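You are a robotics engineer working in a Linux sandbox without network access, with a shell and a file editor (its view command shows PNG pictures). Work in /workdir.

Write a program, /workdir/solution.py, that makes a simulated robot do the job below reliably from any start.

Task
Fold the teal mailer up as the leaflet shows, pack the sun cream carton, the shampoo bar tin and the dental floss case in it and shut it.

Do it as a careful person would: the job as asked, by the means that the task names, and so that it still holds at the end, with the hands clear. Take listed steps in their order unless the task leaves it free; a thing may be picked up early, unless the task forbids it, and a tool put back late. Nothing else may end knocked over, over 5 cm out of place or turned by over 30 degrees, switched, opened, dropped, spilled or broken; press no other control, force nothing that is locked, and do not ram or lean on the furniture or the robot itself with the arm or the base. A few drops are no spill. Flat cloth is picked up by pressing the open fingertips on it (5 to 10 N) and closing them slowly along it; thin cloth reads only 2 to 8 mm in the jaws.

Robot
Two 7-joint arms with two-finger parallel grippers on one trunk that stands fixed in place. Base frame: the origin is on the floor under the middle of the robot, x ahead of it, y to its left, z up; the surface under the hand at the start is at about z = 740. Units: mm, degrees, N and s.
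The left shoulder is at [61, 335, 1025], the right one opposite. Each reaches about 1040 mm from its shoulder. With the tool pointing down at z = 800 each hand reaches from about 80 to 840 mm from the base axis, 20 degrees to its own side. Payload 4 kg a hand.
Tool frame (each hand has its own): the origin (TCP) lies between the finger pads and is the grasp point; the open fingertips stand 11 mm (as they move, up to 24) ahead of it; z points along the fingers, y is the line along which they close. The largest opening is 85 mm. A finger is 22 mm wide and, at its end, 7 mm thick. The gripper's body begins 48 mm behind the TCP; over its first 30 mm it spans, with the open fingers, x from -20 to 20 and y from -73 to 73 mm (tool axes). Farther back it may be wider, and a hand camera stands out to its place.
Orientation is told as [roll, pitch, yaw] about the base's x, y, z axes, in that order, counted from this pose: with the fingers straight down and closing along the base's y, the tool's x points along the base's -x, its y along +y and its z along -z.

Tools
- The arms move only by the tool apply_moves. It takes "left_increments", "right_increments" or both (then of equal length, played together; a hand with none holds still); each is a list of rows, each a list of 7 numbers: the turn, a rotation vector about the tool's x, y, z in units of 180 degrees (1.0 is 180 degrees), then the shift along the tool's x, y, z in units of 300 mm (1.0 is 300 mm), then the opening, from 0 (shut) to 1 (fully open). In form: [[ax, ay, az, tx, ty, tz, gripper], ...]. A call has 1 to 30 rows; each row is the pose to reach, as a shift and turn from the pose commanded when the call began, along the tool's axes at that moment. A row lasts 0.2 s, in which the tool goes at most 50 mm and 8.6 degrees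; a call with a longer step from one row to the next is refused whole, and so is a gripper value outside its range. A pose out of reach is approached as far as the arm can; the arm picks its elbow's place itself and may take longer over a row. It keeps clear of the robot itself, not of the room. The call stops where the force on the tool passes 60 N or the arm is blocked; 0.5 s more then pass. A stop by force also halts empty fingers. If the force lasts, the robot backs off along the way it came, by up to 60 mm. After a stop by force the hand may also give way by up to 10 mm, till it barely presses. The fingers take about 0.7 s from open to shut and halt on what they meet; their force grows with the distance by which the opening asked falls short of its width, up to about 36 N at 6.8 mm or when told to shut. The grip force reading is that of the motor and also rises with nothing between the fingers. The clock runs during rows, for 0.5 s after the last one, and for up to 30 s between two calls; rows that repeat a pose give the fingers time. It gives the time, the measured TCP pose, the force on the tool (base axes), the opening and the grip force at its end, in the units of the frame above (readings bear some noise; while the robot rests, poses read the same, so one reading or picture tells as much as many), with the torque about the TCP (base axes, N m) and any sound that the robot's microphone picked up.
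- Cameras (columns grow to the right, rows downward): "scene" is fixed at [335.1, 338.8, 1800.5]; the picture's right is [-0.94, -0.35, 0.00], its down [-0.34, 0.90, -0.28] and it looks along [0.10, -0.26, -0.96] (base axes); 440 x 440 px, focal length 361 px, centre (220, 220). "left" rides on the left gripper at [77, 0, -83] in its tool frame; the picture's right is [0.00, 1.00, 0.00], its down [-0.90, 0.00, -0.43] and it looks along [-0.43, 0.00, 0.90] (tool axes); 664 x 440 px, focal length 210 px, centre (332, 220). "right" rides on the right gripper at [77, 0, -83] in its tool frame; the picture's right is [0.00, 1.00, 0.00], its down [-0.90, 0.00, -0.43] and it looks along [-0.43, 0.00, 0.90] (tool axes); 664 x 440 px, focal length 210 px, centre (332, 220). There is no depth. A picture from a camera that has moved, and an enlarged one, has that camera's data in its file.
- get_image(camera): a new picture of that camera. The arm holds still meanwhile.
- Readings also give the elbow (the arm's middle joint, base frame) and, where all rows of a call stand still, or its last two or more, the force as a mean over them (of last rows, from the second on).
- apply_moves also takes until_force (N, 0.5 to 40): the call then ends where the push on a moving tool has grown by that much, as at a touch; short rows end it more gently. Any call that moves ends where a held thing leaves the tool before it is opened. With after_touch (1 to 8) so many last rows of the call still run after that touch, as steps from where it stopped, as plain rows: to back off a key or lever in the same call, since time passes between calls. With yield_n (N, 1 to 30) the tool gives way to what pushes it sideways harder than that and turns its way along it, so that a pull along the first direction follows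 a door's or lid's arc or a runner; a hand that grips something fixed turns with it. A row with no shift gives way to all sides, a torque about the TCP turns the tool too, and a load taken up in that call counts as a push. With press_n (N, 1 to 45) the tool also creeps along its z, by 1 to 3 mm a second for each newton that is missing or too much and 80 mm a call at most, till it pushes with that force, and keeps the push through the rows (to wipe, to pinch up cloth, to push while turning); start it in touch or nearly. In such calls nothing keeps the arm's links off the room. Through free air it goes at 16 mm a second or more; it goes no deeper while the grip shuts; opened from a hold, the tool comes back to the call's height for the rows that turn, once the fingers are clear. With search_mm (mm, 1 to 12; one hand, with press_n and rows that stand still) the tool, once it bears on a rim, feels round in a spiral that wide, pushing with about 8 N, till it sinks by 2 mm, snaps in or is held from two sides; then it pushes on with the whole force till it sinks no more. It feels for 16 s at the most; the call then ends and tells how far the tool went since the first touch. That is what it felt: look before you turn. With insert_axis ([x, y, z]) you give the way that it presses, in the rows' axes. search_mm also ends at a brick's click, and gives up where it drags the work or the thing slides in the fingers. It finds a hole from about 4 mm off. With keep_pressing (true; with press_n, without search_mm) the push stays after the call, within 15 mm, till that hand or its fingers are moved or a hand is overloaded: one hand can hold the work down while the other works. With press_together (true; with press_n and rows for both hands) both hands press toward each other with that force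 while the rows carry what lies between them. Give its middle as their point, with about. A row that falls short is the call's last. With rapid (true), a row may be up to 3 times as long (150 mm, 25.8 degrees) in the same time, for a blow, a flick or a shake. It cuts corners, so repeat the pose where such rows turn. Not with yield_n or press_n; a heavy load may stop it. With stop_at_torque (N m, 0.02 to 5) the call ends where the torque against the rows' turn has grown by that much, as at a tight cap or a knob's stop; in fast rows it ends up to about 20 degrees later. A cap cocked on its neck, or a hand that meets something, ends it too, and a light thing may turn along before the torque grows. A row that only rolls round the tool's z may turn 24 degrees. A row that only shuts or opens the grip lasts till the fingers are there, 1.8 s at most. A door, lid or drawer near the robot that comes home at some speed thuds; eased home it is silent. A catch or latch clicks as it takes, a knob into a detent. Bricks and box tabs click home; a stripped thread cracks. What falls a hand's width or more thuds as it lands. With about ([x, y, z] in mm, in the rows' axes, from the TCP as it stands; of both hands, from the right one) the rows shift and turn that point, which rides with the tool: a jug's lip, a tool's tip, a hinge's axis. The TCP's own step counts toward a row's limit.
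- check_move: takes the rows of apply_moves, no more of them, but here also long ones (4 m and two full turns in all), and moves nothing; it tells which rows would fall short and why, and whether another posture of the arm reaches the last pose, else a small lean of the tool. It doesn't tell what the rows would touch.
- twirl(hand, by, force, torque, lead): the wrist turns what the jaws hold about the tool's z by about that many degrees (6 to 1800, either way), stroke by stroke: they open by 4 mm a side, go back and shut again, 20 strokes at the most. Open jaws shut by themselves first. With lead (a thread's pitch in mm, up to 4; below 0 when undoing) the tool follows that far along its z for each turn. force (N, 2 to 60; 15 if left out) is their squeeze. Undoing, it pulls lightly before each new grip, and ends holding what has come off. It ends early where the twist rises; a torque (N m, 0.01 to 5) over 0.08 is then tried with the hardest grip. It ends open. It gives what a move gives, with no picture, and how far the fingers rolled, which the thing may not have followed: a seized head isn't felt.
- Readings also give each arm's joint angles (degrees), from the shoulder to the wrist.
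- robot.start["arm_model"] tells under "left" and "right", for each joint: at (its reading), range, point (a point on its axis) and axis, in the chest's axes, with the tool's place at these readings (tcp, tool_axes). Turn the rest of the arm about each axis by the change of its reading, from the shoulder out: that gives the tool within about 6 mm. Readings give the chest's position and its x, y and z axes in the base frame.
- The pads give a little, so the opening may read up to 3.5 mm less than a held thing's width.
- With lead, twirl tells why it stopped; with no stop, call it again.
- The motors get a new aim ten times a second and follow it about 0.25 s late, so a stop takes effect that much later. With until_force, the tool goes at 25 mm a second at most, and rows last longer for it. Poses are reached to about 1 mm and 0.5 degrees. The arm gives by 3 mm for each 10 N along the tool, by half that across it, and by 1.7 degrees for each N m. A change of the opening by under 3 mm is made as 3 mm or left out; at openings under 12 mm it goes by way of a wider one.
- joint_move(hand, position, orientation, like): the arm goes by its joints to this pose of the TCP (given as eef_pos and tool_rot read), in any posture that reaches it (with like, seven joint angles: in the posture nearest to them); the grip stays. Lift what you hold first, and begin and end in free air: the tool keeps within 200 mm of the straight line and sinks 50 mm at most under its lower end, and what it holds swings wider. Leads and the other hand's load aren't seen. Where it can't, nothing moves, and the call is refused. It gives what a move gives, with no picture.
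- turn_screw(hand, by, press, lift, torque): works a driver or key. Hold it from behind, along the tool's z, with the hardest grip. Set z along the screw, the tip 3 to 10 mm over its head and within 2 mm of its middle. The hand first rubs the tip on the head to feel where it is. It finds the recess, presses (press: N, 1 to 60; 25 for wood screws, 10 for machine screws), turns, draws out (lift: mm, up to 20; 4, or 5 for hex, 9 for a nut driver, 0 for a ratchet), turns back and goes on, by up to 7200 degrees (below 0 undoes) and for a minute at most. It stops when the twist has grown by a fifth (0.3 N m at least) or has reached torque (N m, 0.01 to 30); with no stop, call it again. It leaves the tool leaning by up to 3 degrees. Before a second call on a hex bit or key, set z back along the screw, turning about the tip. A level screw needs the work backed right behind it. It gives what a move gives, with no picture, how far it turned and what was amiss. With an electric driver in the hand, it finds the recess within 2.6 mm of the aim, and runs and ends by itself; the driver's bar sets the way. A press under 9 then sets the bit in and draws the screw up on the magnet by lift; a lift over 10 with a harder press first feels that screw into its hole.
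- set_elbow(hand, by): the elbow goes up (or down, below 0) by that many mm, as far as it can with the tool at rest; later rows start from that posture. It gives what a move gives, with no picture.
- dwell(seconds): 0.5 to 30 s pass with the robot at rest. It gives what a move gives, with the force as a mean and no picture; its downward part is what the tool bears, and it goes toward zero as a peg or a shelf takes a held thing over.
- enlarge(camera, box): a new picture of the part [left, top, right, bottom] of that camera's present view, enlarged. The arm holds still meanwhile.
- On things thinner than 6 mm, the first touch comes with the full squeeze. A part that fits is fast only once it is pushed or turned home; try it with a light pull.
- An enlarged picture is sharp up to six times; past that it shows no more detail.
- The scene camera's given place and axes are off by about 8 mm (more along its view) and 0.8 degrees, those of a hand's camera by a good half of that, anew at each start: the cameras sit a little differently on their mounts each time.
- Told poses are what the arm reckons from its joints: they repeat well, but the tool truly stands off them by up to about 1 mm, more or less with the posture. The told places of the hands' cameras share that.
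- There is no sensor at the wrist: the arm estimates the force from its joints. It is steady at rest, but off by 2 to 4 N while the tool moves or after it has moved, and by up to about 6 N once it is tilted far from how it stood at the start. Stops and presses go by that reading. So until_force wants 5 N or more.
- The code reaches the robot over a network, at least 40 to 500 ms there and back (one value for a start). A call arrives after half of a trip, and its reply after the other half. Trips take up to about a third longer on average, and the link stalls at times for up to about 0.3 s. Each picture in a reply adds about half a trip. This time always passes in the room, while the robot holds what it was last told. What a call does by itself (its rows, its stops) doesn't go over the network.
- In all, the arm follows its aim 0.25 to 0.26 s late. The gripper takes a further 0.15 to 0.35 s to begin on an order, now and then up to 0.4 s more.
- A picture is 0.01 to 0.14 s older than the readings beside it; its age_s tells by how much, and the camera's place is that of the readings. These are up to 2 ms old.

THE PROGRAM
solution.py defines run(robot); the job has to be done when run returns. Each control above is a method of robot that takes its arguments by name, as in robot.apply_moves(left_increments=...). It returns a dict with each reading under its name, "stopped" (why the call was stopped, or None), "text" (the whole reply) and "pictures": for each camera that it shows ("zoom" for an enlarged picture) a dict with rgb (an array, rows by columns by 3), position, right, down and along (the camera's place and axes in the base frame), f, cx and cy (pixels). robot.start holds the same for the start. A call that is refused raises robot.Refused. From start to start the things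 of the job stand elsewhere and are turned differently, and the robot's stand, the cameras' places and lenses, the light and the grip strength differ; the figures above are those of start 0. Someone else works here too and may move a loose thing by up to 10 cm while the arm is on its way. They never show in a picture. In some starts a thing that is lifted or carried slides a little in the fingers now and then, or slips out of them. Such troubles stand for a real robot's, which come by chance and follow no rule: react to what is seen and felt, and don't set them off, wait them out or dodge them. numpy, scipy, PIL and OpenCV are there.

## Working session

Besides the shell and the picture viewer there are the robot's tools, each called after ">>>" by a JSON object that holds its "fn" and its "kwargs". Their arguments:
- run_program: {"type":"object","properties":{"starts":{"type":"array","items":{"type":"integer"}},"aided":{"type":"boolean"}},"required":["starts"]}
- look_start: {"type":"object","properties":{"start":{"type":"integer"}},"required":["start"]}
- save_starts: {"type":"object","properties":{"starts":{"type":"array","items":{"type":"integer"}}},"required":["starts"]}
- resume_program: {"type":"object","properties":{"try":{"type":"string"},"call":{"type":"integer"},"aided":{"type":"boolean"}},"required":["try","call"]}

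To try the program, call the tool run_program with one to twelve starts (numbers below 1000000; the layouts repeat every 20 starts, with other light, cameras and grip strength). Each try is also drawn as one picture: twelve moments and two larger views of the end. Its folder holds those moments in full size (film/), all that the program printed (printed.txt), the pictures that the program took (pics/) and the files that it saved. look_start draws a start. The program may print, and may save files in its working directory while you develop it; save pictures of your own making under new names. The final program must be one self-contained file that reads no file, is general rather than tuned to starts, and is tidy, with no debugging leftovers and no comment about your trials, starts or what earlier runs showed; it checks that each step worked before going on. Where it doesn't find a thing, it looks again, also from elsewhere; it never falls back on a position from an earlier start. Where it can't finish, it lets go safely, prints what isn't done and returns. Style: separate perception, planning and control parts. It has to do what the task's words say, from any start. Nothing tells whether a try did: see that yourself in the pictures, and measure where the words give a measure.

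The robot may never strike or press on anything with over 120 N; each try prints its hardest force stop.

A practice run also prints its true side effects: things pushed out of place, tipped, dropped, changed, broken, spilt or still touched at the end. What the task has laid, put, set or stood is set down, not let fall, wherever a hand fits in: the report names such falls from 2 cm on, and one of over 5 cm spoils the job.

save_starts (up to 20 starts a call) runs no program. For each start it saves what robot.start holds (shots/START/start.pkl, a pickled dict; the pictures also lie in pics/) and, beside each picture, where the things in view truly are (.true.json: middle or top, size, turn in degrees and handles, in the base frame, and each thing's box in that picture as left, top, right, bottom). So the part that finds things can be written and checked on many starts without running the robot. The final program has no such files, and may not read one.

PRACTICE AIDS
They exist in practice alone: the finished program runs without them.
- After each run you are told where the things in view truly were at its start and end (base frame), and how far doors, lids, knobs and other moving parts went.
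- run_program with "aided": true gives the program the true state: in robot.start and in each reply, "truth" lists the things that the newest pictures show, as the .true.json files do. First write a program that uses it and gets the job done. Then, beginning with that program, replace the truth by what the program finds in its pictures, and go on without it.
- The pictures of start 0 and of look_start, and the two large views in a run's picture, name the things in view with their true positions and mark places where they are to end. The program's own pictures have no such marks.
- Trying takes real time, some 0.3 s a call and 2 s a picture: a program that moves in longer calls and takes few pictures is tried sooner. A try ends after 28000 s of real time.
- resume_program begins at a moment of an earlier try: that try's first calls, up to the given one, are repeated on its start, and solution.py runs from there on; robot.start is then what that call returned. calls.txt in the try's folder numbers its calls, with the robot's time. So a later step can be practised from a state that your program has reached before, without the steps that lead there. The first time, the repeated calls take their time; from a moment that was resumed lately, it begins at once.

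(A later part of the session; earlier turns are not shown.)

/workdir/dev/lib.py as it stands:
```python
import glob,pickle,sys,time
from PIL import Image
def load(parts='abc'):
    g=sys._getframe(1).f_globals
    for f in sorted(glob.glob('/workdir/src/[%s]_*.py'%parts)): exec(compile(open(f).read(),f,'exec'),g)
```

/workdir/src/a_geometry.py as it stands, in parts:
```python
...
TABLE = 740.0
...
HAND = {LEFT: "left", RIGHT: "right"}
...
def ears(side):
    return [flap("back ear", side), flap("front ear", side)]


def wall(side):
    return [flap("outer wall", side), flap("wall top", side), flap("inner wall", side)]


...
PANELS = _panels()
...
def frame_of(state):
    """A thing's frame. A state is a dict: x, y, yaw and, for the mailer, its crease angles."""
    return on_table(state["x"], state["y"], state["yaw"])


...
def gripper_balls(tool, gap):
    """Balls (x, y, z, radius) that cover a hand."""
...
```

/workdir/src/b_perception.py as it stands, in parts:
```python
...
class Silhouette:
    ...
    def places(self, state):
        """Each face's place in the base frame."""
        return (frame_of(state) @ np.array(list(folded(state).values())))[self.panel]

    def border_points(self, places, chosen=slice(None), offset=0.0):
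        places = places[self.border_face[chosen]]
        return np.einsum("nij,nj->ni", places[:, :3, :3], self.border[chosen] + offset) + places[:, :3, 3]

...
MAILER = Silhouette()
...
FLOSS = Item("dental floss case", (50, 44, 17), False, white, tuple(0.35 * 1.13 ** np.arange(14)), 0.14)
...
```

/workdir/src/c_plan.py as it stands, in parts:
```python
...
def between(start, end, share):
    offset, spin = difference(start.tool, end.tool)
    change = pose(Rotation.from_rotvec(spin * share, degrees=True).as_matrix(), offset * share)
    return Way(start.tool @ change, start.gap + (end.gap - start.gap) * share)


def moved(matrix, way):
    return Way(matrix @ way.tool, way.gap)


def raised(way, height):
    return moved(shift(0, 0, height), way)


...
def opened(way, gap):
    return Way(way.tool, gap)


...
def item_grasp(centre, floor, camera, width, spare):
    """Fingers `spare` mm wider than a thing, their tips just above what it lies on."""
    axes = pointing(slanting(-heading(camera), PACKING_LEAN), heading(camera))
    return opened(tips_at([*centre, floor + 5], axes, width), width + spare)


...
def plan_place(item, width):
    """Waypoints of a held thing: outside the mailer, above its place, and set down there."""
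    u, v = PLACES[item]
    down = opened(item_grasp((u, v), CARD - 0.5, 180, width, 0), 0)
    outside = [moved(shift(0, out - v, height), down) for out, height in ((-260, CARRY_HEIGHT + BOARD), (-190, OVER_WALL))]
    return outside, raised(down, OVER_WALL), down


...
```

>>> {"fn": "run_program", "kwargs": {"starts": [9,11,12,13,14,15,16,17,18], "aided": true}}

```text
start 9: the program ran to its end; ended at 556 s after 290 calls; force stops 0; side effects: none; picture: runs/042_start9/film.png
truly, at the start (base frame, mm): teal mailer middle [448.0, 204.0, 741.0], turned -73.0 degrees; sun cream carton middle [586.0, -154.0, 756.0], turned 96.0 degrees; teal mailer inside top [452.0, 205.0, 743.0], turned -73.0 degrees; shampoo bar tin middle [507.0, -169.0, 755.0], turned 85.0 degrees; dental floss case middle [421.0, -153.0, 754.0], turned 99.0 degrees; toiletry board middle [501.0, -158.0, 745.0], turned 93.0 degrees; teal mailer back wall middle [547.0, 234.0, 741.0], turned to -0.0 degrees (shut 90.0, open 0.0); teal mailer right inner wall middle [515.0, -10.0, 741.0], turned to 0.0 degrees (shut 90.0, open 0.0); teal mailer right back ear middle [585.0, 105.0, 741.0], turned to 0.0 degrees (shut 90.0, open 0.0); teal mailer left back ear middle [505.0, 363.0, 741.0], turned to 0.0 degrees (shut 90.0, open 0.0); teal mailer right outer wall middle [491.0, 65.0, 741.0], turned to 0.0 degrees (shut 90.0, open 0.0); teal mailer lid middle [643.0, 264.0, 741.0], turned to 0.0 degrees (shut 90.0, open 0.0); teal mailer front wall middle [350.0, 173.0, 741.0], turned to 0.0 degrees (shut 90.0, open 0.0); teal mailer left outer wall middle [405.0, 342.0, 741.0], turned to 0.0 degrees (shut 90.0, open 0.0); teal mailer right wall top middle [503.0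, 27.0, 741.0], turned to 0.0 degrees (shut 90.0, open 0.0); teal mailer right lid wing middle [681.0, 146.0, 741.0], turned to 0.0 degrees (shut 90.0, open 0.0)
truly, at the end (base frame, mm): toiletry board middle [501.0, -158.0, 745.0], turned 93.0 degrees; teal mailer back wall middle [450.0, 210.0, 778.0], turned to 91.0 degrees (shut 90.0, open 0.0); teal mailer front wall middle [450.0, 78.0, 778.0], turned to 89.3 degrees (shut 90.0, open 0.0); teal mailer lid middle [450.0, 145.0, 812.0], turned to 91.0 degrees (shut 90.0, open 0.0); teal mailer left wall top middle [345.0, 145.0, 815.0], turned to 89.6 degrees (shut 90.0, open 0.0); teal mailer right wall top middle [555.0, 144.0, 815.0], turned to 86.8 degrees (shut 90.0, open 0.0); teal mailer left lid wing middle [353.0, 145.0, 785.0], turned to 90.1 degrees (shut 90.0, open 0.0); teal mailer left inner wall middle [349.0, 145.0, 779.0], turned to 89.8 degrees (shut 90.0, open 0.0); teal mailer right inner wall middle [551.0, 144.0, 779.0], turned to 92.6 degrees (shut 90.0, open 0.0); teal mailer left outer wall middle [341.0, 145.0, 778.0], turned to 89.6 degrees (shut 90.0, open 0.0); teal mailer right outer wall middle [558.0, 144.0, 778.0], turned to 89.6 degrees (shut 90.0, open 0.0)
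truly, parts that move: teal mailer back wall turns from 90 (shut) to 0 (open) degrees: -0 at the start, -0 to 137.8 on the way, 91 at the end; teal mailer right inner wall turns from 90 (shut) to 0 (open) degrees: 0 at the start, 0 to 109.5 on the way, 92.6 at the end; teal mailer right back ear turns from 90 (shut) to 0 (open) degrees: 0 at the start, -0.9 to 160.1 on the way, 89.6 at the end; teal mailer left back ear turns from 90 (shut) to 0 (open) degrees: 0 at the start, -4.7 to 159.6 on the way, 89.6 at the end; teal mailer right outer wall turns from 90 (shut) to 0 (open) degrees: 0 at the start, -0.9 to 90.3 on the way, 89.6 at the end; teal mailer lid turns from 90 (shut) to 0 (open) degrees: 0 at the start, -41 to 91 on the way, 91 at the end; teal mailer front wall turns from 90 (shut) to 0 (open) degrees: 0 at the start, 0 to 139.1 on the way, 89.3 at the end; teal mailer left outer wall turns from 90 (shut) to 0 (open) degrees: 0 at the start, -0.1 to 90.3 on the way, 89.6 at the end
Could not pack the shampoo bar tin: the fingers missed it
The mailer is folded, packed and shut.

start 11: the program ran to its end; ended at 550 s after 293 calls; force stops 0; side effects: none; picture: runs/042_start11/film.png
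truly, at the start (base frame, mm): teal mailer middle [431.0, 229.0, 741.0], turned -75.0 degrees; sun cream carton middle [429.0, -205.0, 756.0], turned -80.0 degrees; teal mailer inside top [435.0, 230.0, 743.0], turned -75.0 degrees; shampoo bar tin middle [507.0, -184.0, 755.0], turned -91.0 degrees; dental floss case middle [594.0, -194.0, 754.0], turned -77.0 degrees; teal mailer back wall middle [531.0, 255.0, 741.0], turned to -0.0 degrees (shut 90.0, open 0.0); teal mailer right back ear middle [564.0, 124.0, 741.0], turned to 0.0 degrees (shut 90.0, open 0.0); teal mailer right outer wall middle [468.0, 89.0, 741.0], turned to 0.0 degrees (shut 90.0, open 0.0); toiletry board middle [514.0, -195.0, 745.0], turned -83.0 degrees; teal mailer right wall top middle [479.0, 50.0, 741.0], turned to 0.0 degrees (shut 90.0, open 0.0); teal mailer right lid wing middle [662.0, 161.0, 741.0], turned to 0.0 degrees (shut 90.0, open 0.0); teal mailer lid middle [629.0, 281.0, 741.0], turned to -0.0 degrees (shut 90.0, open 0.0); teal mailer right inner wall middle [489.0, 12.0, 741.0], turned to 0.0 degrees (shut 90.0, open 0.0); teal mailer front wall middle [332.0, 203.0, 741.0], turned to 0.0 degrees (shut 90.0, open 0.0); teal mailer right front ear middle [368.0, 72.0, 741.0], turned to -0.0 degrees (shut 90.0, open 0.0); teal mailer left back ear middle [495.0, 385.0, 741.0], turned to 0.0 degrees (shut 90.0, open 0.0)
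truly, at the end (base frame, mm): toiletry board middle [514.0, -195.0, 745.0], turned -83.0 degrees; teal mailer front wall middle [446.0, 69.0, 778.0], turned to 89.3 degrees (shut 90.0, open 0.0); teal mailer tuck flap middle [447.0, 72.0, 777.0], turned to 88.6 degrees (shut 90.0, open 0.0); teal mailer back wall middle [449.0, 202.0, 778.0], turned to 91.0 degrees (shut 90.0, open 0.0); teal mailer lid middle [448.0, 136.0, 812.0], turned to 91.0 degrees (shut 90.0, open 0.0); teal mailer right wall top middle [553.0, 134.0, 815.0], turned to 87.3 degrees (shut 90.0, open 0.0); teal mailer left wall top middle [342.0, 137.0, 815.0], turned to 86.4 degrees (shut 90.0, open 0.0); teal mailer left lid wing middle [351.0, 138.0, 785.0], turned to 90.3 degrees (shut 90.0, open 0.0); teal mailer right inner wall middle [549.0, 134.0, 779.0], turned to 92.2 degrees (shut 90.0, open 0.0); teal mailer right outer wall middle [556.0, 134.0, 778.0], turned to 89.6 degrees (shut 90.0, open 0.0); teal mailer left inner wall middle [346.0, 137.0, 779.0], turned to 93.0 degrees (shut 90.0, open 0.0); teal mailer left outer wall middle [339.0, 137.0, 778.0], turned to 89.6 degrees (shut 90.0, open 0.0)
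truly, parts that move: teal mailer back wall turns from 90 (shut) to 0 (open) degrees: -0 at the start, -0 to 140.1 on the way, 91 at the end; teal mailer right back ear turns from 90 (shut) to 0 (open) degrees: 0 at the start, -0.7 to 159 on the way, 89.6 at the end; teal mailer right outer wall turns from 90 (shut) to 0 (open) degrees: 0 at the start, -2 to 90.3 on the way, 89.6 at the end; teal mailer right wall top turns from 90 (shut) to 0 (open) degrees: 0 at the start, 0 to 98 on the way, 87.3 at the end; teal mailer right lid wing turns from 90 (shut) to 0 (open) degrees: 0 at the start, 0 to 165.9 on the way, 89.2 at the end; teal mailer lid turns from 90 (shut) to 0 (open) degrees: -0 at the start, -43.4 to 91 on the way, 91 at the end; teal mailer right inner wall turns from 90 (shut) to 0 (open) degrees: 0 at the start, 0 to 109.9 on the way, 92.2 at the end; teal mailer front wall turns from 90 (shut) to 0 (open) degrees: 0 at the start, 0 to 139.9 on the way, 89.3 at the end
Could not pack the dental floss case: stopped in row 7 (right hand): the held thing left the tool; the commanded pose is now the measured one
The mailer is folded, packed and shut.

start 12: the program ran to its end; ended at 581 s after 276 calls; force stops 0; side effects: none; picture: runs/042_start12/film.png
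truly, at the start (base frame, mm): teal mailer middle [455.0, 180.0, 741.0], turned -68.0 degrees; sun cream carton middle [427.0, -193.0, 756.0], turned -80.0 degrees; teal mailer inside top [459.0, 181.0, 743.0], turned -68.0 degrees; shampoo bar tin middle [505.0, -171.0, 755.0], turned -91.0 degrees; dental floss case middle [592.0, -181.0, 754.0], turned -77.0 degrees; toiletry board middle [511.0, -183.0, 745.0], turned -83.0 degrees; teal mailer back wall middle [550.0, 219.0, 741.0], turned to -0.0 degrees (shut 90.0, open 0.0); teal mailer left back ear middle [498.0, 343.0, 741.0], turned to 0.0 degrees (shut 90.0, open 0.0); teal mailer lid middle [644.0, 258.0, 741.0], turned to 0.0 degrees (shut 90.0, open 0.0); teal mailer left outer wall middle [400.0, 314.0, 741.0], turned to 0.0 degrees (shut 90.0, open 0.0); teal mailer left lid wing middle [597.0, 373.0, 741.0], turned to 0.0 degrees (shut 90.0, open 0.0); teal mailer left wall top middle [385.0, 351.0, 741.0], turned to 0.0 degrees (shut 90.0, open 0.0); teal mailer right back ear middle [601.0, 94.0, 741.0], turned to 0.0 degrees (shut 90.0, open 0.0); teal mailer right inner wall middle [541.0, -27.0, 741.0], turned to 0.0 degrees (shut 90.0, open 0.0); teal mailer front wall middle [360.0, 141.0, 741.0], turned to 0.0 degrees (shut 90.0, open 0.0); teal mailer right lid wing middle [692.0, 143.0, 741.0], turned to 0.0 degrees (shut 90.0, open 0.0)
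truly, at the end (base frame, mm): toiletry board middle [511.0, -183.0, 745.0], turned -83.0 degrees; teal mailer back wall middle [447.0, 205.0, 778.0], turned to 91.0 degrees (shut 90.0, open 0.0); teal mailer front wall middle [446.0, 72.0, 778.0], turned to 89.3 degrees (shut 90.0, open 0.0); teal mailer lid middle [447.0, 139.0, 812.0], turned to 91.0 degrees (shut 90.0, open 0.0); teal mailer left wall top middle [342.0, 140.0, 815.0], turned to 86.9 degrees (shut 90.0, open 0.0); teal mailer right wall top middle [552.0, 138.0, 815.0], turned to 89.9 degrees (shut 90.0, open 0.0); teal mailer left inner wall middle [345.0, 140.0, 779.0], turned to 92.6 degrees (shut 90.0, open 0.0); teal mailer right inner wall middle [548.0, 138.0, 779.0], turned to 89.5 degrees (shut 90.0, open 0.0); teal mailer left outer wall middle [338.0, 140.0, 778.0], turned to 89.6 degrees (shut 90.0, open 0.0); teal mailer right outer wall middle [555.0, 138.0, 778.0], turned to 89.6 degrees (shut 90.0, open 0.0)
truly, parts that move: teal mailer back wall turns from 90 (shut) to 0 (open) degrees: -0 at the start, -0 to 140.4 on the way, 91 at the end; teal mailer left back ear turns from 90 (shut) to 0 (open) degrees: 0 at the start, -9.1 to 159.9 on the way, 89.6 at the end; teal mailer lid turns from 90 (shut) to 0 (open) degrees: 0 at the start, -43.6 to 91 on the way, 91 at the end; teal mailer left outer wall turns from 90 (shut) to 0 (open) degrees: 0 at the start, 0 to 90.3 on the way, 89.6 at the end; teal mailer left lid wing turns from 90 (shut) to 0 (open) degrees: 0 at the start, -1.2 to 166.3 on the way, 89.6 at the end; teal mailer left wall top turns from 90 (shut) to 0 (open) degrees: 0 at the start, 0 to 99 on the way, 86.9 at the end; teal mailer right back ear turns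 from 90 (shut) to 0 (open) degrees: 0 at the start, -0.5 to 160.2 on the way, 89.6 at the end; teal mailer right inner wall turns from 90 (shut) to 0 (open) degrees: 0 at the start, 0 to 109.2 on the way, 89.5 at the end
The mailer is folded, packed and shut.

start 13: the program ran to its end; ended at 548 s after 290 calls; force stops 0; side effects: none; picture: runs/042_start13/film.png
truly, at the start (base frame, mm): teal mailer middle [422.0, 194.0, 741.0], turned -64.0 degrees; sun cream carton middle [321.0, -169.0, 756.0], turned -87.0 degrees; teal mailer inside top [426.0, 196.0, 743.0], turned -64.0 degrees; shampoo bar tin middle [401.0, -157.0, 755.0], turned -98.0 degrees; dental floss case middle [486.0, -177.0, 754.0], turned -84.0 degrees; toiletry board middle [406.0, -169.0, 745.0], turned -90.0 degrees; teal mailer front wall middle [330.0, 148.0, 741.0], turned to 0.0 degrees (shut 90.0, open 0.0); teal mailer back wall middle [515.0, 240.0, 741.0], turned to -0.0 degrees (shut 90.0, open 0.0); teal mailer right outer wall middle [487.0, 64.0, 741.0], turned to 0.0 degrees (shut 90.0, open 0.0); teal mailer right inner wall middle [522.0, -7.0, 741.0], turned to 0.0 degrees (shut 90.0, open 0.0); teal mailer right front ear middle [391.0, 28.0, 741.0], turned to -0.0 degrees (shut 90.0, open 0.0); teal mailer right back ear middle [573.0, 118.0, 741.0], turned to 0.0 degrees (shut 90.0, open 0.0); teal mailer right wall top middle [504.0, 29.0, 741.0], turned to 0.0 degrees (shut 90.0, open 0.0); teal mailer left outer wall middle [358.0, 324.0, 741.0], turned to 0.0 degrees (shut 90.0, open 0.0); teal mailer left front ear middle [271.0, 270.0, 741.0], turned to -0.0 degrees (shut 90.0, open 0.0); teal mailer left back ear middle [453.0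, 360.0, 741.0], turned to 0.0 degrees (shut 90.0, open 0.0)
truly, at the end (base frame, mm): toiletry board middle [406.0, -169.0, 745.0], turned -90.0 degrees; teal mailer back wall middle [446.0, 208.0, 778.0], turned to 91.0 degrees (shut 90.0, open 0.0); teal mailer front wall middle [446.0, 75.0, 778.0], turned to 89.3 degrees (shut 90.0, open 0.0); teal mailer tuck flap middle [446.0, 78.0, 777.0], turned to 88.6 degrees (shut 90.0, open 0.0); teal mailer lid middle [446.0, 142.0, 812.0], turned to 91.0 degrees (shut 90.0, open 0.0); teal mailer right wall top middle [552.0, 142.0, 814.0], turned to 92.5 degrees (shut 90.0, open 0.0); teal mailer left wall top middle [341.0, 142.0, 815.0], turned to 87.2 degrees (shut 90.0, open 0.0); teal mailer left lid wing middle [349.0, 143.0, 785.0], turned to 89.2 degrees (shut 90.0, open 0.0); teal mailer right inner wall middle [548.0, 142.0, 778.0], turned to 87.0 degrees (shut 90.0, open 0.0); teal mailer left inner wall middle [345.0, 142.0, 779.0], turned to 92.3 degrees (shut 90.0, open 0.0); teal mailer right outer wall middle [555.0, 142.0, 778.0], turned to 89.6 degrees (shut 90.0, open 0.0); teal mailer left outer wall middle [338.0, 142.0, 778.0], turned to 89.6 degrees (shut 90.0, open 0.0)
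truly, parts that move: teal mailer front wall turns from 90 (shut) to 0 (open) degrees: 0 at the start, 0 to 142.2 on the way, 89.3 at the end; teal mailer back wall turns from 90 (shut) to 0 (open) degrees: -0 at the start, -0 to 139.8 on the way, 91 at the end; teal mailer right outer wall turns from 90 (shut) to 0 (open) degrees: 0 at the start, -0.2 to 90.3 on the way, 89.6 at the end; teal mailer right inner wall turns from 90 (shut) to 0 (open) degrees: 0 at the start, 0 to 109.5 on the way, 87 at the end; teal mailer right front ear turns from 90 (shut) to 0 (open) degrees: -0 at the start, -14.7 to 160.9 on the way, 89.6 at the end; teal mailer right back ear turns from 90 (shut) to 0 (open) degrees: 0 at the start, -0.9 to 160.6 on the way, 89.6 at the end; teal mailer right wall top turns from 90 (shut) to 0 (open) degrees: 0 at the start, -0.1 to 98.4 on the way, 92.5 at the end; teal mailer left outer wall turns from 90 (shut) to 0 (open) degrees: 0 at the start, -0.1 to 90.3 on the way, 89.6 at the end
Could not pack the shampoo bar tin: the fingers missed it
The mailer is folded, packed and shut.

start 14: the program ran to its end; ended at 507 s after 278 calls; force stops 0; side effects: none; picture: runs/042_start14/film.png
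truly, at the start (base frame, mm): teal mailer middle [403.0, 198.0, 741.0], turned -63.0 degrees; sun cream carton middle [389.0, -203.0, 756.0], turned -76.0 degrees; teal mailer inside top [407.0, 200.0, 743.0], turned -63.0 degrees; shampoo bar tin middle [465.0, -176.0, 755.0], turned -87.0 degrees; dental floss case middle [552.0, -179.0, 754.0], turned -73.0 degrees; toiletry board middle [472.0, -187.0, 745.0], turned -79.0 degrees; teal mailer back wall middle [495.0, 245.0, 741.0], turned to -0.0 degrees (shut 90.0, open 0.0); teal mailer right back ear middle [555.0, 124.0, 741.0], turned to 0.0 degrees (shut 90.0, open 0.0); teal mailer lid middle [585.0, 291.0, 741.0], turned to 0.0 degrees (shut 90.0, open 0.0); teal mailer right outer wall middle [469.0, 69.0, 741.0], turned to 0.0 degrees (shut 90.0, open 0.0); teal mailer right lid wing middle [643.0, 181.0, 741.0], turned to 0.0 degrees (shut 90.0, open 0.0); teal mailer right wall top middle [487.0, 33.0, 741.0], turned to 0.0 degrees (shut 90.0, open 0.0); teal mailer left back ear middle [432.0, 365.0, 741.0], turned to 0.0 degrees (shut 90.0, open 0.0); teal mailer right inner wall middle [505.0, -2.0, 741.0], turned to 0.0 degrees (shut 90.0, open 0.0); teal mailer front wall middle [312.0, 151.0, 741.0], turned to 0.0 degrees (shut 90.0, open 0.0); teal mailer left lid wing middle [529.0, 402.0, 741.0], turned to 0.0 degrees (shut 90.0, open 0.0)
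truly, at the end (base frame, mm): toiletry board middle [472.0, -187.0, 745.0], turned -79.0 degrees; teal mailer front wall middle [449.0, 71.0, 778.0], turned to 89.3 degrees (shut 90.0, open 0.0); teal mailer back wall middle [453.0, 204.0, 778.0], turned to 91.0 degrees (shut 90.0, open 0.0); teal mailer tuck flap middle [449.0, 74.0, 777.0], turned to 88.6 degrees (shut 90.0, open 0.0); teal mailer lid middle [451.0, 138.0, 812.0], turned to 91.0 degrees (shut 90.0, open 0.0); teal mailer right wall top middle [556.0, 135.0, 815.0], turned to 87.4 degrees (shut 90.0, open 0.0); teal mailer left wall top middle [346.0, 141.0, 815.0], turned to 85.2 degrees (shut 90.0, open 0.0); teal mailer left lid wing middle [354.0, 141.0, 785.0], turned to 89.2 degrees (shut 90.0, open 0.0); teal mailer right inner wall middle [552.0, 135.0, 779.0], turned to 92.0 degrees (shut 90.0, open 0.0); teal mailer left inner wall middle [350.0, 140.0, 779.0], turned to 94.3 degrees (shut 90.0, open 0.0); teal mailer right outer wall middle [559.0, 135.0, 778.0], turned to 89.6 degrees (shut 90.0, open 0.0); teal mailer left outer wall middle [342.0, 141.0, 778.0], turned to 89.6 degrees (shut 90.0, open 0.0)
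truly, parts that move: teal mailer back wall turns from 90 (shut) to 0 (open) degrees: -0 at the start, -0.1 to 139.4 on the way, 91 at the end; teal mailer right back ear turns from 90 (shut) to 0 (open) degrees: 0 at the start, -0.7 to 160.5 on the way, 89.6 at the end; teal mailer lid turns from 90 (shut) to 0 (open) degrees: 0 at the start, -42.6 to 91 on the way, 91 at the end; teal mailer right outer wall turns from 90 (shut) to 0 (open) degrees: 0 at the start, -1 to 90.3 on the way, 89.6 at the end; teal mailer right lid wing turns from 90 (shut) to 0 (open) degrees: 0 at the start, 0 to 168.3 on the way, 89.2 at the end; teal mailer right wall top turns from 90 (shut) to 0 (open) degrees: 0 at the start, 0 to 99 on the way, 87.4 at the end; teal mailer left back ear turns from 90 (shut) to 0 (open) degrees: 0 at the start, -7.1 to 160 on the way, 89.6 at the end; teal mailer right inner wall turns from 90 (shut) to 0 (open) degrees: 0 at the start, 0 to 110 on the way, 92 at the end
The mailer is folded, packed and shut.

start 15: the program ran to its end; ended at 592 s after 290 calls; force stops 0; side effects: none; picture: runs/042_start15/film.png
truly, at the start (base frame, mm): teal mailer middle [387.0, 108.0, 741.0], turned -98.0 degrees; sun cream carton middle [500.0, -258.0, 756.0], turned -104.0 degrees; teal mailer inside top [391.0, 107.0, 743.0], turned -98.0 degrees; shampoo bar tin middle [580.0, -269.0, 755.0], turned -115.0 degrees; dental floss case middle [656.0, -313.0, 754.0], turned -101.0 degrees; teal mailer back wall middle [489.0, 93.0, 741.0], turned to -0.0 degrees (shut 90.0, open 0.0); teal mailer left back ear middle [508.0, 227.0, 741.0], turned to 0.0 degrees (shut 90.0, open 0.0); teal mailer lid middle [589.0, 78.0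, 741.0], turned to -0.0 degrees (shut 90.0, open 0.0); teal mailer left lid wing middle [608.0, 201.0, 741.0], turned to 0.0 degrees (shut 90.0, open 0.0); teal mailer left outer wall middle [408.0, 251.0, 741.0], turned to 0.0 degrees (shut 90.0, open 0.0); toiletry board middle [582.0, -282.0, 745.0], turned -107.0 degrees; teal mailer tuck flap middle [686.0, 64.0, 741.0], turned to -0.0 degrees (shut 90.0, open 0.0); teal mailer left wall top middle [414.0, 291.0, 741.0], turned to 0.0 degrees (shut 90.0, open 0.0); teal mailer right back ear middle [468.0, -40.0, 741.0], turned to 0.0 degrees (shut 90.0, open 0.0); teal mailer right lid wing middle [572.0, -45.0, 741.0], turned to 0.0 degrees (shut 90.0, open 0.0); teal mailer left inner wall middle [420.0, 330.0, 741.0], turned to 0.0 degrees (shut 90.0, open 0.0)
truly, at the end (base frame, mm): teal mailer back wall middle [450.0, 205.0, 778.0], turned to 91.0 degrees (shut 90.0, open 0.0); teal mailer front wall middle [447.0, 72.0, 778.0], turned to 89.3 degrees (shut 90.0, open 0.0); teal mailer lid middle [449.0, 139.0, 812.0], turned to 91.0 degrees (shut 90.0, open 0.0); teal mailer left wall top middle [344.0, 141.0, 815.0], turned to 88.0 degrees (shut 90.0, open 0.0); teal mailer right wall top middle [554.0, 137.0, 815.0], turned to 87.2 degrees (shut 90.0, open 0.0); toiletry board middle [582.0, -282.0, 745.0], turned -107.0 degrees; teal mailer left lid wing middle [351.0, 141.0, 785.0], turned to 89.4 degrees (shut 90.0, open 0.0); teal mailer left inner wall middle [347.0, 141.0, 779.0], turned to 91.5 degrees (shut 90.0, open 0.0); teal mailer right inner wall middle [550.0, 137.0, 779.0], turned to 92.2 degrees (shut 90.0, open 0.0); teal mailer left outer wall middle [340.0, 141.0, 778.0], turned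 to 89.6 degrees (shut 90.0, open 0.0); teal mailer right outer wall middle [557.0, 136.0, 778.0], turned to 89.6 degrees (shut 90.0, open 0.0)
truly, parts that move: teal mailer back wall turns from 90 (shut) to 0 (open) degrees: -0 at the start, -0 to 140.2 on the way, 91 at the end; teal mailer left back ear turns from 90 (shut) to 0 (open) degrees: 0 at the start, -8.7 to 159.9 on the way, 89.6 at the end; teal mailer lid turns from 90 (shut) to 0 (open) degrees: -0 at the start, -43.6 to 91 on the way, 91 at the end; teal mailer left lid wing turns from 90 (shut) to 0 (open) degrees: 0 at the start, -0.5 to 166.5 on the way, 89.4 at the end; teal mailer left outer wall turns from 90 (shut) to 0 (open) degrees: 0 at the start, 0 to 90.3 on the way, 89.6 at the end; teal mailer tuck flap turns from 90 (shut) to 0 (open) degrees: -0 at the start, -0 to 112.6 on the way, 88.7 at the end; teal mailer left wall top turns from 90 (shut) to 0 (open) degrees: 0 at the start, 0 to 99.6 on the way, 88 at the end; teal mailer right back ear turns from 90 (shut) to 0 (open) degrees: 0 at the start, -0.7 to 160.3 on the way, 89.6 at the end
Could not pack the shampoo bar tin: the fingers missed it
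The mailer is folded, packed and shut.

start 16: the program ran to its end; ended at 550 s after 304 calls; force stops 0; side effects: none; picture: runs/042_start16/film.png
truly, at the start (base frame, mm): teal mailer middle [391.0, 260.0, 741.0], turned -99.0 degrees; sun cream carton middle [580.0, -227.0, 756.0], turned 2.0 degrees; teal mailer inside top [395.0, 259.0, 743.0], turned -99.0 degrees; shampoo bar tin middle [570.0, -147.0, 755.0], turned -9.0 degrees; dental floss case middle [592.0, -62.0, 754.0], turned 5.0 degrees; teal mailer back wall middle [493.0, 243.0, 741.0], turned to -0.0 degrees (shut 90.0, open 0.0); teal mailer left back ear middle [513.0, 377.0, 741.0], turned to 0.0 degrees (shut 90.0, open 0.0); teal mailer lid middle [593.0, 227.0, 741.0], turned to -0.0 degrees (shut 90.0, open 0.0); teal mailer left outer wall middle [415.0, 403.0, 741.0], turned to 0.0 degrees (shut 90.0, open 0.0); teal mailer right back ear middle [469.0, 110.0, 741.0], turned to 0.0 degrees (shut 90.0, open 0.0); teal mailer left lid wing middle [614.0, 349.0, 741.0], turned to 0.0 degrees (shut 90.0, open 0.0); teal mailer left wall top middle [421.0, 442.0, 741.0], turned to 0.0 degrees (shut 90.0, open 0.0); teal mailer front wall middle [289.0, 277.0, 741.0], turned to 0.0 degrees (shut 90.0, open 0.0); teal mailer right outer wall middle [367.0, 117.0, 741.0], turned to 0.0 degrees (shut 90.0, open 0.0); teal mailer right lid wing middle [573.0, 104.0, 741.0], turned to 0.0 degrees (shut 90.0, open 0.0); teal mailer left front ear middle [313.0, 410.0, 741.0], turned to -0.0 degrees (shut 90.0, open 0.0)
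truly, at the end (base frame, mm): teal mailer middle [323.0, 360.0, 741.0], turned -94.0 degrees; sun cream carton middle [580.0, -227.0, 756.0], turned 2.0 degrees; teal mailer inside top [327.0, 360.0, 743.0], turned -94.0 degrees; shampoo bar tin middle [301.0, 387.0, 752.0], turned 49.0 degrees; dental floss case middle [350.0, 362.0, 751.0], turned 178.0 degrees; teal mailer lid middle [413.0, 354.0, 875.0], turned to -21.9 degrees (shut 90.0, open 0.0); teal mailer back wall middle [389.0, 356.0, 778.0], turned to 90.5 degrees (shut 90.0, open 0.0); teal mailer front wall middle [257.0, 365.0, 778.0], turned to 90.2 degrees (shut 90.0, open 0.0); teal mailer left wall top middle [331.0, 465.0, 814.0], turned to 90.4 degrees (shut 90.0, open 0.0); teal mailer right wall top middle [316.0, 255.0, 815.0], turned to 87.7 degrees (shut 90.0, open 0.0); teal mailer left inner wall middle [330.0, 461.0, 778.0], turned to 89.1 degrees (shut 90.0, open 0.0); teal mailer right inner wall middle [316.0, 259.0, 779.0], turned to 91.7 degrees (shut 90.0, open 0.0); teal mailer left lid wing middle [421.0, 478.0, 876.0], turned to 1.0 degrees (shut 90.0, open 0.0); teal mailer left outer wall middle [331.0, 469.0, 778.0], turned to 89.6 degrees (shut 90.0, open 0.0); teal mailer right outer wall middle [316.0, 252.0, 778.0], turned to 89.6 degrees (shut 90.0, open 0.0); teal mailer left front ear middle [294.0, 468.0, 777.0], turned to 89.6 degrees (shut 90.0, open 0.0)
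truly, parts that move: teal mailer back wall turns from 90 (shut) to 0 (open) degrees: -0 at the start, -0 to 138.2 on the way, 90.5 at the end; teal mailer left back ear turns from 90 (shut) to 0 (open) degrees: 0 at the start, -5.5 to 160.2 on the way, 89.6 at the end; teal mailer lid turns from 90 (shut) to 0 (open) degrees: -0 at the start, -41.4 to 24.6 on the way, -21.9 at the end; teal mailer left outer wall turns from 90 (shut) to 0 (open) degrees: 0 at the start, -0.1 to 90.3 on the way, 89.6 at the end; teal mailer right back ear turns from 90 (shut) to 0 (open) degrees: 0 at the start, -0.8 to 160 on the way, 89.6 at the end; teal mailer left lid wing turns from 90 (shut) to 0 (open) degrees: 0 at the start, -0.3 to 10.2 on the way, 1 at the end; teal mailer left wall top turns from 90 (shut) to 0 (open) degrees: 0 at the start, 0 to 99.4 on the way, 90.4 at the end; teal mailer front wall turns from 90 (shut) to 0 (open) degrees: 0 at the start, 0 to 140.5 on the way, 90.2 at the end
Could not pack the dental floss case: something is in its way
Could not pack the dental floss case: something is in its way
Could not pack the dental floss case: something is in its way
Could not pack the dental floss case: something is in its way
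Could not pack the dental floss case: something is in its way
Could not pack the dental floss case: something is in its way
Not done: pack the dental floss case, pack the sun cream carton, fold the tuck flap, fold in the right wing, fold in the left wing, shut the lid

start 17: the program ran to its end; ended at 548 s after 277 calls; force stops 0; side effects: none; picture: runs/042_start17/film.png
truly, at the start (base frame, mm): teal mailer middle [421.0, 118.0, 741.0], turned -103.0 degrees; sun cream carton middle [472.0, -238.0, 756.0], turned -85.0 degrees; teal mailer inside top [425.0, 117.0, 743.0], turned -103.0 degrees; shampoo bar tin middle [552.0, -223.0, 755.0], turned -96.0 degrees; dental floss case middle [637.0, -239.0, 754.0], turned -82.0 degrees; toiletry board middle [557.0, -235.0, 745.0], turned -88.0 degrees; teal mailer back wall middle [521.0, 94.0, 741.0], turned to -0.0 degrees (shut 90.0, open 0.0); teal mailer front wall middle [321.0, 142.0, 741.0], turned to 0.0 degrees (shut 90.0, open 0.0); teal mailer left outer wall middle [454.0, 259.0, 741.0], turned to 0.0 degrees (shut 90.0, open 0.0); teal mailer left back ear middle [551.0, 226.0, 741.0], turned to 0.0 degrees (shut 90.0, open 0.0); teal mailer right outer wall middle [388.0, -23.0, 741.0], turned to 0.0 degrees (shut 90.0, open 0.0); teal mailer left front ear middle [353.0, 273.0, 741.0], turned to -0.0 degrees (shut 90.0, open 0.0); teal mailer right inner wall middle [369.0, -100.0, 741.0], turned to 0.0 degrees (shut 90.0, open 0.0); teal mailer left wall top middle [464.0, 298.0, 741.0], turned to 0.0 degrees (shut 90.0, open 0.0); teal mailer right back ear middle [489.0, -37.0, 741.0], turned to 0.0 degrees (shut 90.0, open 0.0); teal mailer lid middle [620.0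, 71.0, 741.0], turned to -0.0 degrees (shut 90.0, open 0.0)
truly, at the end (base frame, mm): teal mailer front wall middle [451.0, 74.0, 778.0], turned to 89.3 degrees (shut 90.0, open 0.0); teal mailer back wall middle [450.0, 207.0, 778.0], turned to 91.0 degrees (shut 90.0, open 0.0); teal mailer tuck flap middle [451.0, 77.0, 777.0], turned to 88.7 degrees (shut 90.0, open 0.0); toiletry board middle [557.0, -235.0, 745.0], turned -88.0 degrees; teal mailer lid middle [450.0, 141.0, 812.0], turned to 91.0 degrees (shut 90.0, open 0.0); teal mailer left wall top middle [345.0, 141.0, 815.0], turned to 87.4 degrees (shut 90.0, open 0.0); teal mailer right wall top middle [556.0, 141.0, 815.0], turned to 89.8 degrees (shut 90.0, open 0.0); teal mailer left inner wall middle [349.0, 141.0, 779.0], turned to 92.0 degrees (shut 90.0, open 0.0); teal mailer right inner wall middle [552.0, 141.0, 779.0], turned to 89.6 degrees (shut 90.0, open 0.0); teal mailer left outer wall middle [342.0, 141.0, 778.0], turned to 89.6 degrees (shut 90.0, open 0.0); teal mailer right outer wall middle [559.0, 141.0, 778.0], turned to 89.6 degrees (shut 90.0, open 0.0)
truly, parts that move: teal mailer back wall turns from 90 (shut) to 0 (open) degrees: -0 at the start, -0 to 137.1 on the way, 91 at the end; teal mailer front wall turns from 90 (shut) to 0 (open) degrees: 0 at the start, 0 to 141.6 on the way, 89.3 at the end; teal mailer left outer wall turns from 90 (shut) to 0 (open) degrees: 0 at the start, -0.1 to 90.3 on the way, 89.6 at the end; teal mailer left back ear turns from 90 (shut) to 0 (open) degrees: 0 at the start, -3.8 to 160.2 on the way, 89.6 at the end; teal mailer right outer wall turns from 90 (shut) to 0 (open) degrees: 0 at the start, -0.4 to 90.3 on the way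, 89.6 at the end; teal mailer left front ear turns from 90 (shut) to 0 (open) degrees: -0 at the start, -13.5 to 160.3 on the way, 89.6 at the end; teal mailer right inner wall turns from 90 (shut) to 0 (open) degrees: 0 at the start, 0 to 106 on the way, 89.6 at the end; teal mailer left wall top turns from 90 (shut) to 0 (open) degrees: 0 at the start, -0.1 to 98.7 on the way, 87.4 at the end
The mailer is folded, packed and shut.

start 18: the program ran to its end; ended at 553 s after 289 calls; force stops 0; side effects: none; picture: runs/042_start18/film.png
truly, at the start (base frame, mm): teal mailer middle [443.0, 238.0, 741.0], turned -85.0 degrees; sun cream carton middle [475.0, -141.0, 756.0], turned -86.0 degrees; teal mailer inside top [447.0, 238.0, 743.0], turned -85.0 degrees; shampoo bar tin middle [555.0, -128.0, 755.0], turned -97.0 degrees; dental floss case middle [640.0, -147.0, 754.0], turned -83.0 degrees; teal mailer back wall middle [546.0, 248.0, 741.0], turned to -0.0 degrees (shut 90.0, open 0.0); teal mailer left back ear middle [531.0, 382.0, 741.0], turned to 0.0 degrees (shut 90.0, open 0.0); teal mailer left outer wall middle [429.0, 382.0, 741.0], turned to 0.0 degrees (shut 90.0, open 0.0); teal mailer front wall middle [341.0, 228.0, 741.0], turned to 0.0 degrees (shut 90.0, open 0.0); teal mailer right back ear middle [557.0, 113.0, 741.0], turned to 0.0 degrees (shut 90.0, open 0.0); teal mailer right outer wall middle [457.0, 93.0, 741.0], turned to 0.0 degrees (shut 90.0, open 0.0); teal mailer lid middle [646.0, 257.0, 741.0], turned to 0.0 degrees (shut 90.0, open 0.0); teal mailer left wall top middle [425.0, 422.0, 741.0], turned to 0.0 degrees (shut 90.0, open 0.0); teal mailer left front ear middle [329.0, 362.0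, 741.0], turned to -0.0 degrees (shut 90.0, open 0.0); teal mailer right wall top middle [461.0, 54.0, 741.0], turned to 0.0 degrees (shut 90.0, open 0.0); teal mailer right front ear middle [355.0, 94.0, 741.0], turned to -0.0 degrees (shut 90.0, open 0.0)
truly, at the end (base frame, mm): toiletry board middle [560.0, -140.0, 745.0], turned -89.0 degrees; teal mailer back wall middle [448.0, 207.0, 778.0], turned to 91.0 degrees (shut 90.0, open 0.0); teal mailer front wall middle [448.0, 74.0, 778.0], turned to 89.3 degrees (shut 90.0, open 0.0); teal mailer lid middle [448.0, 141.0, 812.0], turned to 91.0 degrees (shut 90.0, open 0.0); teal mailer right wall top middle [553.0, 141.0, 815.0], turned to 89.9 degrees (shut 90.0, open 0.0); teal mailer left wall top middle [343.0, 141.0, 815.0], turned to 88.5 degrees (shut 90.0, open 0.0); teal mailer left lid wing middle [351.0, 141.0, 785.0], turned to 89.2 degrees (shut 90.0, open 0.0); teal mailer right inner wall middle [549.0, 141.0, 779.0], turned to 89.5 degrees (shut 90.0, open 0.0); teal mailer left inner wall middle [347.0, 141.0, 779.0], turned to 90.9 degrees (shut 90.0, open 0.0); teal mailer right outer wall middle [556.0, 141.0, 778.0], turned to 89.6 degrees (shut 90.0, open 0.0); teal mailer left outer wall middle [339.0, 141.0, 778.0], turned to 89.6 degrees (shut 90.0, open 0.0)
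truly, parts that move: teal mailer back wall turns from 90 (shut) to 0 (open) degrees: -0 at the start, -0 to 139.7 on the way, 91 at the end; teal mailer left back ear turns from 90 (shut) to 0 (open) degrees: 0 at the start, -7.7 to 162 on the way, 89.6 at the end; teal mailer left outer wall turns from 90 (shut) to 0 (open) degrees: 0 at the start, 0 to 90.3 on the way, 89.6 at the end; teal mailer front wall turns from 90 (shut) to 0 (open) degrees: 0 at the start, 0 to 139.5 on the way, 89.3 at the end; teal mailer right back ear turns from 90 (shut) to 0 (open) degrees: 0 at the start, -0.7 to 159.5 on the way, 89.6 at the end; teal mailer right outer wall turns from 90 (shut) to 0 (open) degrees: 0 at the start, 0 to 90.3 on the way, 89.6 at the end; teal mailer lid turns from 90 (shut) to 0 (open) degrees: 0 at the start, -42.7 to 91 on the way, 91 at the end; teal mailer left wall top turns from 90 (shut) to 0 (open) degrees: 0 at the start, 0 to 99.5 on the way, 88.5 at the end
Could not pack the sun cream carton: the fingers missed it
The mailer is folded, packed and shut.
```

```bash
cd /workdir/dev; ./sm 042; sed -n '/== slide/,$p' ../runs/042_start16/log.txt | grep -v "park\|hold\|release" | sed 's/ q\[[^]]*\]//' | cut -c1-170 | head -64
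```

```text
042_start11: t=550 B=91 rBE=90 rO=90 rW=87 rG=89 L=91 rI=92 F=89 rFE=90 lBE=90 lI=93 lW=86 lO=90 lG=90 lFE=90 T=89 sun c[4 -39 13] shamp[-17 27 12] denta[39 24 11]
!! Could not pack the dental floss case: stopped in row 7 (right hand): the held thing left the tool; the commanded pose is now the measured one
!! The mailer is folded, packed and shut.
042_start12: t=580 B=91 lBE=90 L=91 lO=90 lG=90 lW=87 rBE=90 rI=90 F=89 rG=89 lI=93 rW=90 rFE=90 lFE=90 rO=90 T=89 sun c[7 -39 13] shamp[-17 27 12] denta[40 24 11]
!! The mailer is folded, packed and shut.
042_start13: t=547 F=89 B=91 rO=90 rI=87 rFE=90 rBE=90 rW=92 lO=90 lFE=90 lBE=90 lG=89 lI=92 lW=87 L=91 rG=89 T=89 sun c[6 -40 13] shamp[-18 26 12] denta[39 24 11]
!! Could not pack the shampoo bar tin: the fingers missed it
!! The mailer is folded, packed and shut.
042_start14: t=507 B=91 rBE=90 L=91 rO=90 rG=89 rW=87 lBE=90 rI=92 F=89 lG=89 lI=94 lW=85 lO=90 rFE=90 lFE=90 T=89 sun c[5 -39 13] shamp[-16 28 12] denta[40 24 11]
!! The mailer is folded, packed and shut.
042_start15: t=592 B=91 lBE=90 L=91 lG=89 lO=90 T=89 lW=88 rBE=90 rG=97 lI=92 lFE=90 rI=92 rW=87 rO=90 rFE=90 F=89 sun c[8 -38 13] shamp[-11 28 12] denta[42 24 11]
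!! Could not pack the shampoo bar tin: the fingers missed it
!! The mailer is folded, packed and shut.
042_start16: t=550 B=90 lBE=90 L=-22 lO=90 rBE=90 lG=1 lW=90 F=90 rO=90 rG=-0 lFE=90 lI=89 rI=92 rW=88 rFE=90 T=-0 sun c[297 -568 16] shamp[-24 25 12] denta[27 4 11]
!! Could not pack the dental floss case: something is in its way
!! Could not pack the dental floss case: something is in its way
!! Could not pack the dental floss case: something is in its way
!! Could not pack the dental floss case: something is in its way
!! Could not pack the dental floss case: something is in its way
!! Could not pack the dental floss case: something is in its way
!! Not done: pack the dental floss case, pack the sun cream carton, fold the tuck flap, fold in the right wing, fold in the left wing, shut the lid
042_start17: t=548 B=91 F=89 lO=90 lBE=90 rO=90 lFE=90 rI=90 lW=87 rBE=90 L=91 lI=92 rW=90 rG=89 rFE=90 lG=90 T=89 sun c[4 -39 13] shamp[-18 28 12] denta[38 25 11]
!! The mailer is folded, packed and shut.
042_start18: t=552 B=91 lBE=90 lO=90 F=89 rBE=90 rO=90 L=91 lW=88 lFE=90 rW=90 rFE=90 lI=91 lG=89 rI=90 rG=89 T=89 sun c[4 -40 13] shamp[-16 27 12] denta[40 24 11]
!! Could not pack the sun cream carton: the fingers missed it
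!! The mailer is folded, packed and shut.
042_start9: t=555 B=91 rI=93 rBE=90 lBE=90 rO=90 L=91 F=89 lO=90 rW=87 rG=90 lI=90 lW=90 lG=90 lFE=90 rFE=90 T=89 sun c[7 -39 13] shamp[-16 27 12] denta[41 23 11]
!! Could not pack the shampoo bar tin: the fingers missed it
!! The mailer is folded, packed and shut.
== slide the mailer over for packing call 160 t=314 edge 262
162 carry R[-85 -77 37] F[0 1 0] w3 [-19 -39 -1 0]  
163 LOOK fit_ 1: s0.93 err[0.2 -1.5 0.7] rBE=84/90 0.1s
168 LOOK fit_ 2: s0.91 err[1.1 -0.9 0.5] 0.1s
== pack the shampoo bar tin call 168 t=322 edge 262
169 find R[62 -428 289] F[-1 0 -1] w85 [-1 1 -1 0]  
170 SEE shamp m0.05 [-2 0] h1 f6 sun c m0.17 [0 0] h2 f6 denta m0.10 [-2 0] h95 f6
171 locate R[189 -411 160] F[-1 1 0] w85  
172 SEE shamp m0.07 [0 -1] h121 f6 sun c m0.12 [1 1] h2 f6 denta m0.07 [-1 -2] h95 f6
173 pick R[150 -344 120] F[-1 0 -1] w85  
174 SEE shamp m0.06 [0 1] h159 f6 denta m0.07 [-1 -1] h95 f6
175 pick R[150 -346 43] F[0 0 0] w73  
176 pick R[150 -345 17] F[-1 0 1] w73  
177 pick R[150 -346 11] F[-1 0 1] w52 inhand[-2 0 16] t0  
178 pick R[151 -346 44] F[0 1 -2] w52 inhand[-1 0 16] t0  
179 pack R[-25 27 99] F[-1 0 -2] w52 inhand[-1 0 16] t0  
180 pack R[-25 27 8] F[0 0 2] w52 inhand[-1 0 17] t0  
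181 pack R[-25 27 10] F[-1 0 1] w63  
182 pack R[-25 27 210] F[0 1 1] w63  
183 pack R[-16 -57 270] F[-1 0 -1] w83  
== pack the dental floss case call 184 t=350 edge 262
185 locate R[179 -336 160] F[-1 0 0] w83  
186 SEE sun c m0.36 [2 5] h2 f6 denta m0.07 [-1 -1] h94 f6
187 pick R[171 -260 120] F[-2 1 0] w83  
188 SEE denta m0.14 [0 0] h96 f6
189 pick R[171 -260 41] F[-1 1 0] w64  
190 pick R[171 -261 15] F[-2 0 -1] w64  
191 pick R[171 -261 11] F[-2 0 -1] w44 inhand[-1 -1 18] t0  
192 pick R[172 -262 44] F[-1 0 -1] w44 inhand[0 -1 18] t0  
193 pack R[28 27 99] F[0 1 0] w44 B=91 L=-14 [-94 159 -2 0] inhand[0 0 19] t1  
194 pack R[32 29 80] F[-1 0 -1] w44 e73 L=-18 [-97 161 -3 0] inhand[0 0 19] t2  stopped in row 8 (right hand): the force on the tool changed by as much as 
195 pack R[31 -260 71] F[-1 1 0] w44 [-99 159 -5 0] inhand[-1 0 19] t0  
!! Could not pack the dental floss case: something is in its way
196 set_down R[32 -260 6] F[-1 0 1] w44 e23 inhand[0 0 18] t0  stopped in row 20 (right hand): the force on the tool changed by as much as
197 back_off R[31 -260 10] F[-1 0 0] w65  
198 back_off R[21 -261 79] F[-1 0 -1] w65  
199 back_off R[21 -261 223] F[0 0 -1] w65  
202 LOOK fit_ 2: s0.79 err[0.2 -0.4 0.4] lFE=84/90 0.2s
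203 locate R[316 -473 160] F[0 0 0] w84 [0 0 0 0]  
204 SEE sun c m0.37 [2 5] h2 f6 denta m0.07 [-1 -1] h179 f0
205 locate R[165 -486 159] F[-1 0 0] w84  
206 SEE denta m0.10 [-1 -1] h180 f0
207 pick R[159 -408 115] F[-1 1 0] w84  
208 SEE denta m0.20 [-1 1] h178 f0
209 pick R[159 -409 36] F[-1 -1 0] w71  
210 pick R[159 -409 10] F[-1 1 0] w71  
211 pick R[160 -409 5] F[-1 1 0] w50 inhand[2 -1 17] t0  
212 pick R[160 -409 38] F[0 0 -1] w50 inhand[2 -1 17] t0  
213 pack R[28 -11 99] F[-2 0 -1] w50 e39 inhand[2 0 17] t0  
214 pack R[29 -5 81] F[-1 -1 0] w50 e80 inhand[2 0 17] t1  
215 pack R[29 -5 83] F[0 0 -2] w50 e255 inhand[3 0 17] t1  
!! Could not pack the dental floss case: something is in its way
216 set_down R[29 -5 14] F[-1 -1 1] w50 e30 inhand[3 1 22] t2  stopped in row 20 (right hand): the force on the tool changed by as much as
217 back_off R[28 -5 19] F[-1 0 0] w71  
218 back_off R[17 -5 88] F[0 1 0] w71  
219 back_off R[18 -7 122] F[0 1 1] w71 e103  
223 LOOK fit_ 2: s0.90 err[0.7 -1.4 0.6] 0.2s
224 locate R[162 -484 159] F[-1 0 0] w83 [-1 1 -1 0]  
225 SEE
226 locate R[167 -553 159] F[0 1 0] w83  
227 SEE sun c m0.22 [-3 3] h2 f6
228 find R[201 -575 289] F[-2 1 0] w83  
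229 SEE sun c m0.24 [0 1] h1 f6
230 find R[268 -400 290] F[-1 0 -1] w83  
```

```bash
cd /workdir/dev; cat > c1.py <<'E'
from lib import *; load()
box=dict(x=420,y=200,yaw=0,front=90,back=90,lid=-22,**{n:90 for s in HAND for n in ears(s)+wall(s)})
pts=MAILER.border_points(MAILER.places(box))
a=opened(raised(item_grasp((592,-62),TABLE+6,95,44,20),32),44)
b=opened(moved(frame_of(box),plan_place(FLOSS,44)[0][0]),44)
for sh in np.linspace(0,1,6):
    w=between(a,b,sh); B=gripper_balls(w.tool,44); d=np.linalg.norm(B[:,None,:3]-pts,axis=2)-B[:,3:]
    i,j=np.unravel_index(d.argmin(),d.shape); print(round(sh,1),round(d.min()),'ball',i,list(PANELS)[MAILER.panel[MAILER.border_face[j]]])
E
python3 c1.py; ls ../runs/042_start16/film | tr '\n' ' '
```

```text
0.0 34 ball 12 right wing
0.2 -5 ball 11 right wing
0.4 27 ball 14 right wing
0.6 27 ball 26 right wing
0.8 29 ball 26 right wing
1.0 63 ball 25 right wing
00_0s.png 01_27s.png 02_50s.png 03_80s.png 04_104s.png 05_136s.png 06_174s.png 07_223s.png 08_281s.png 09_369s.png 10_456s.png 11_550s.png 
```

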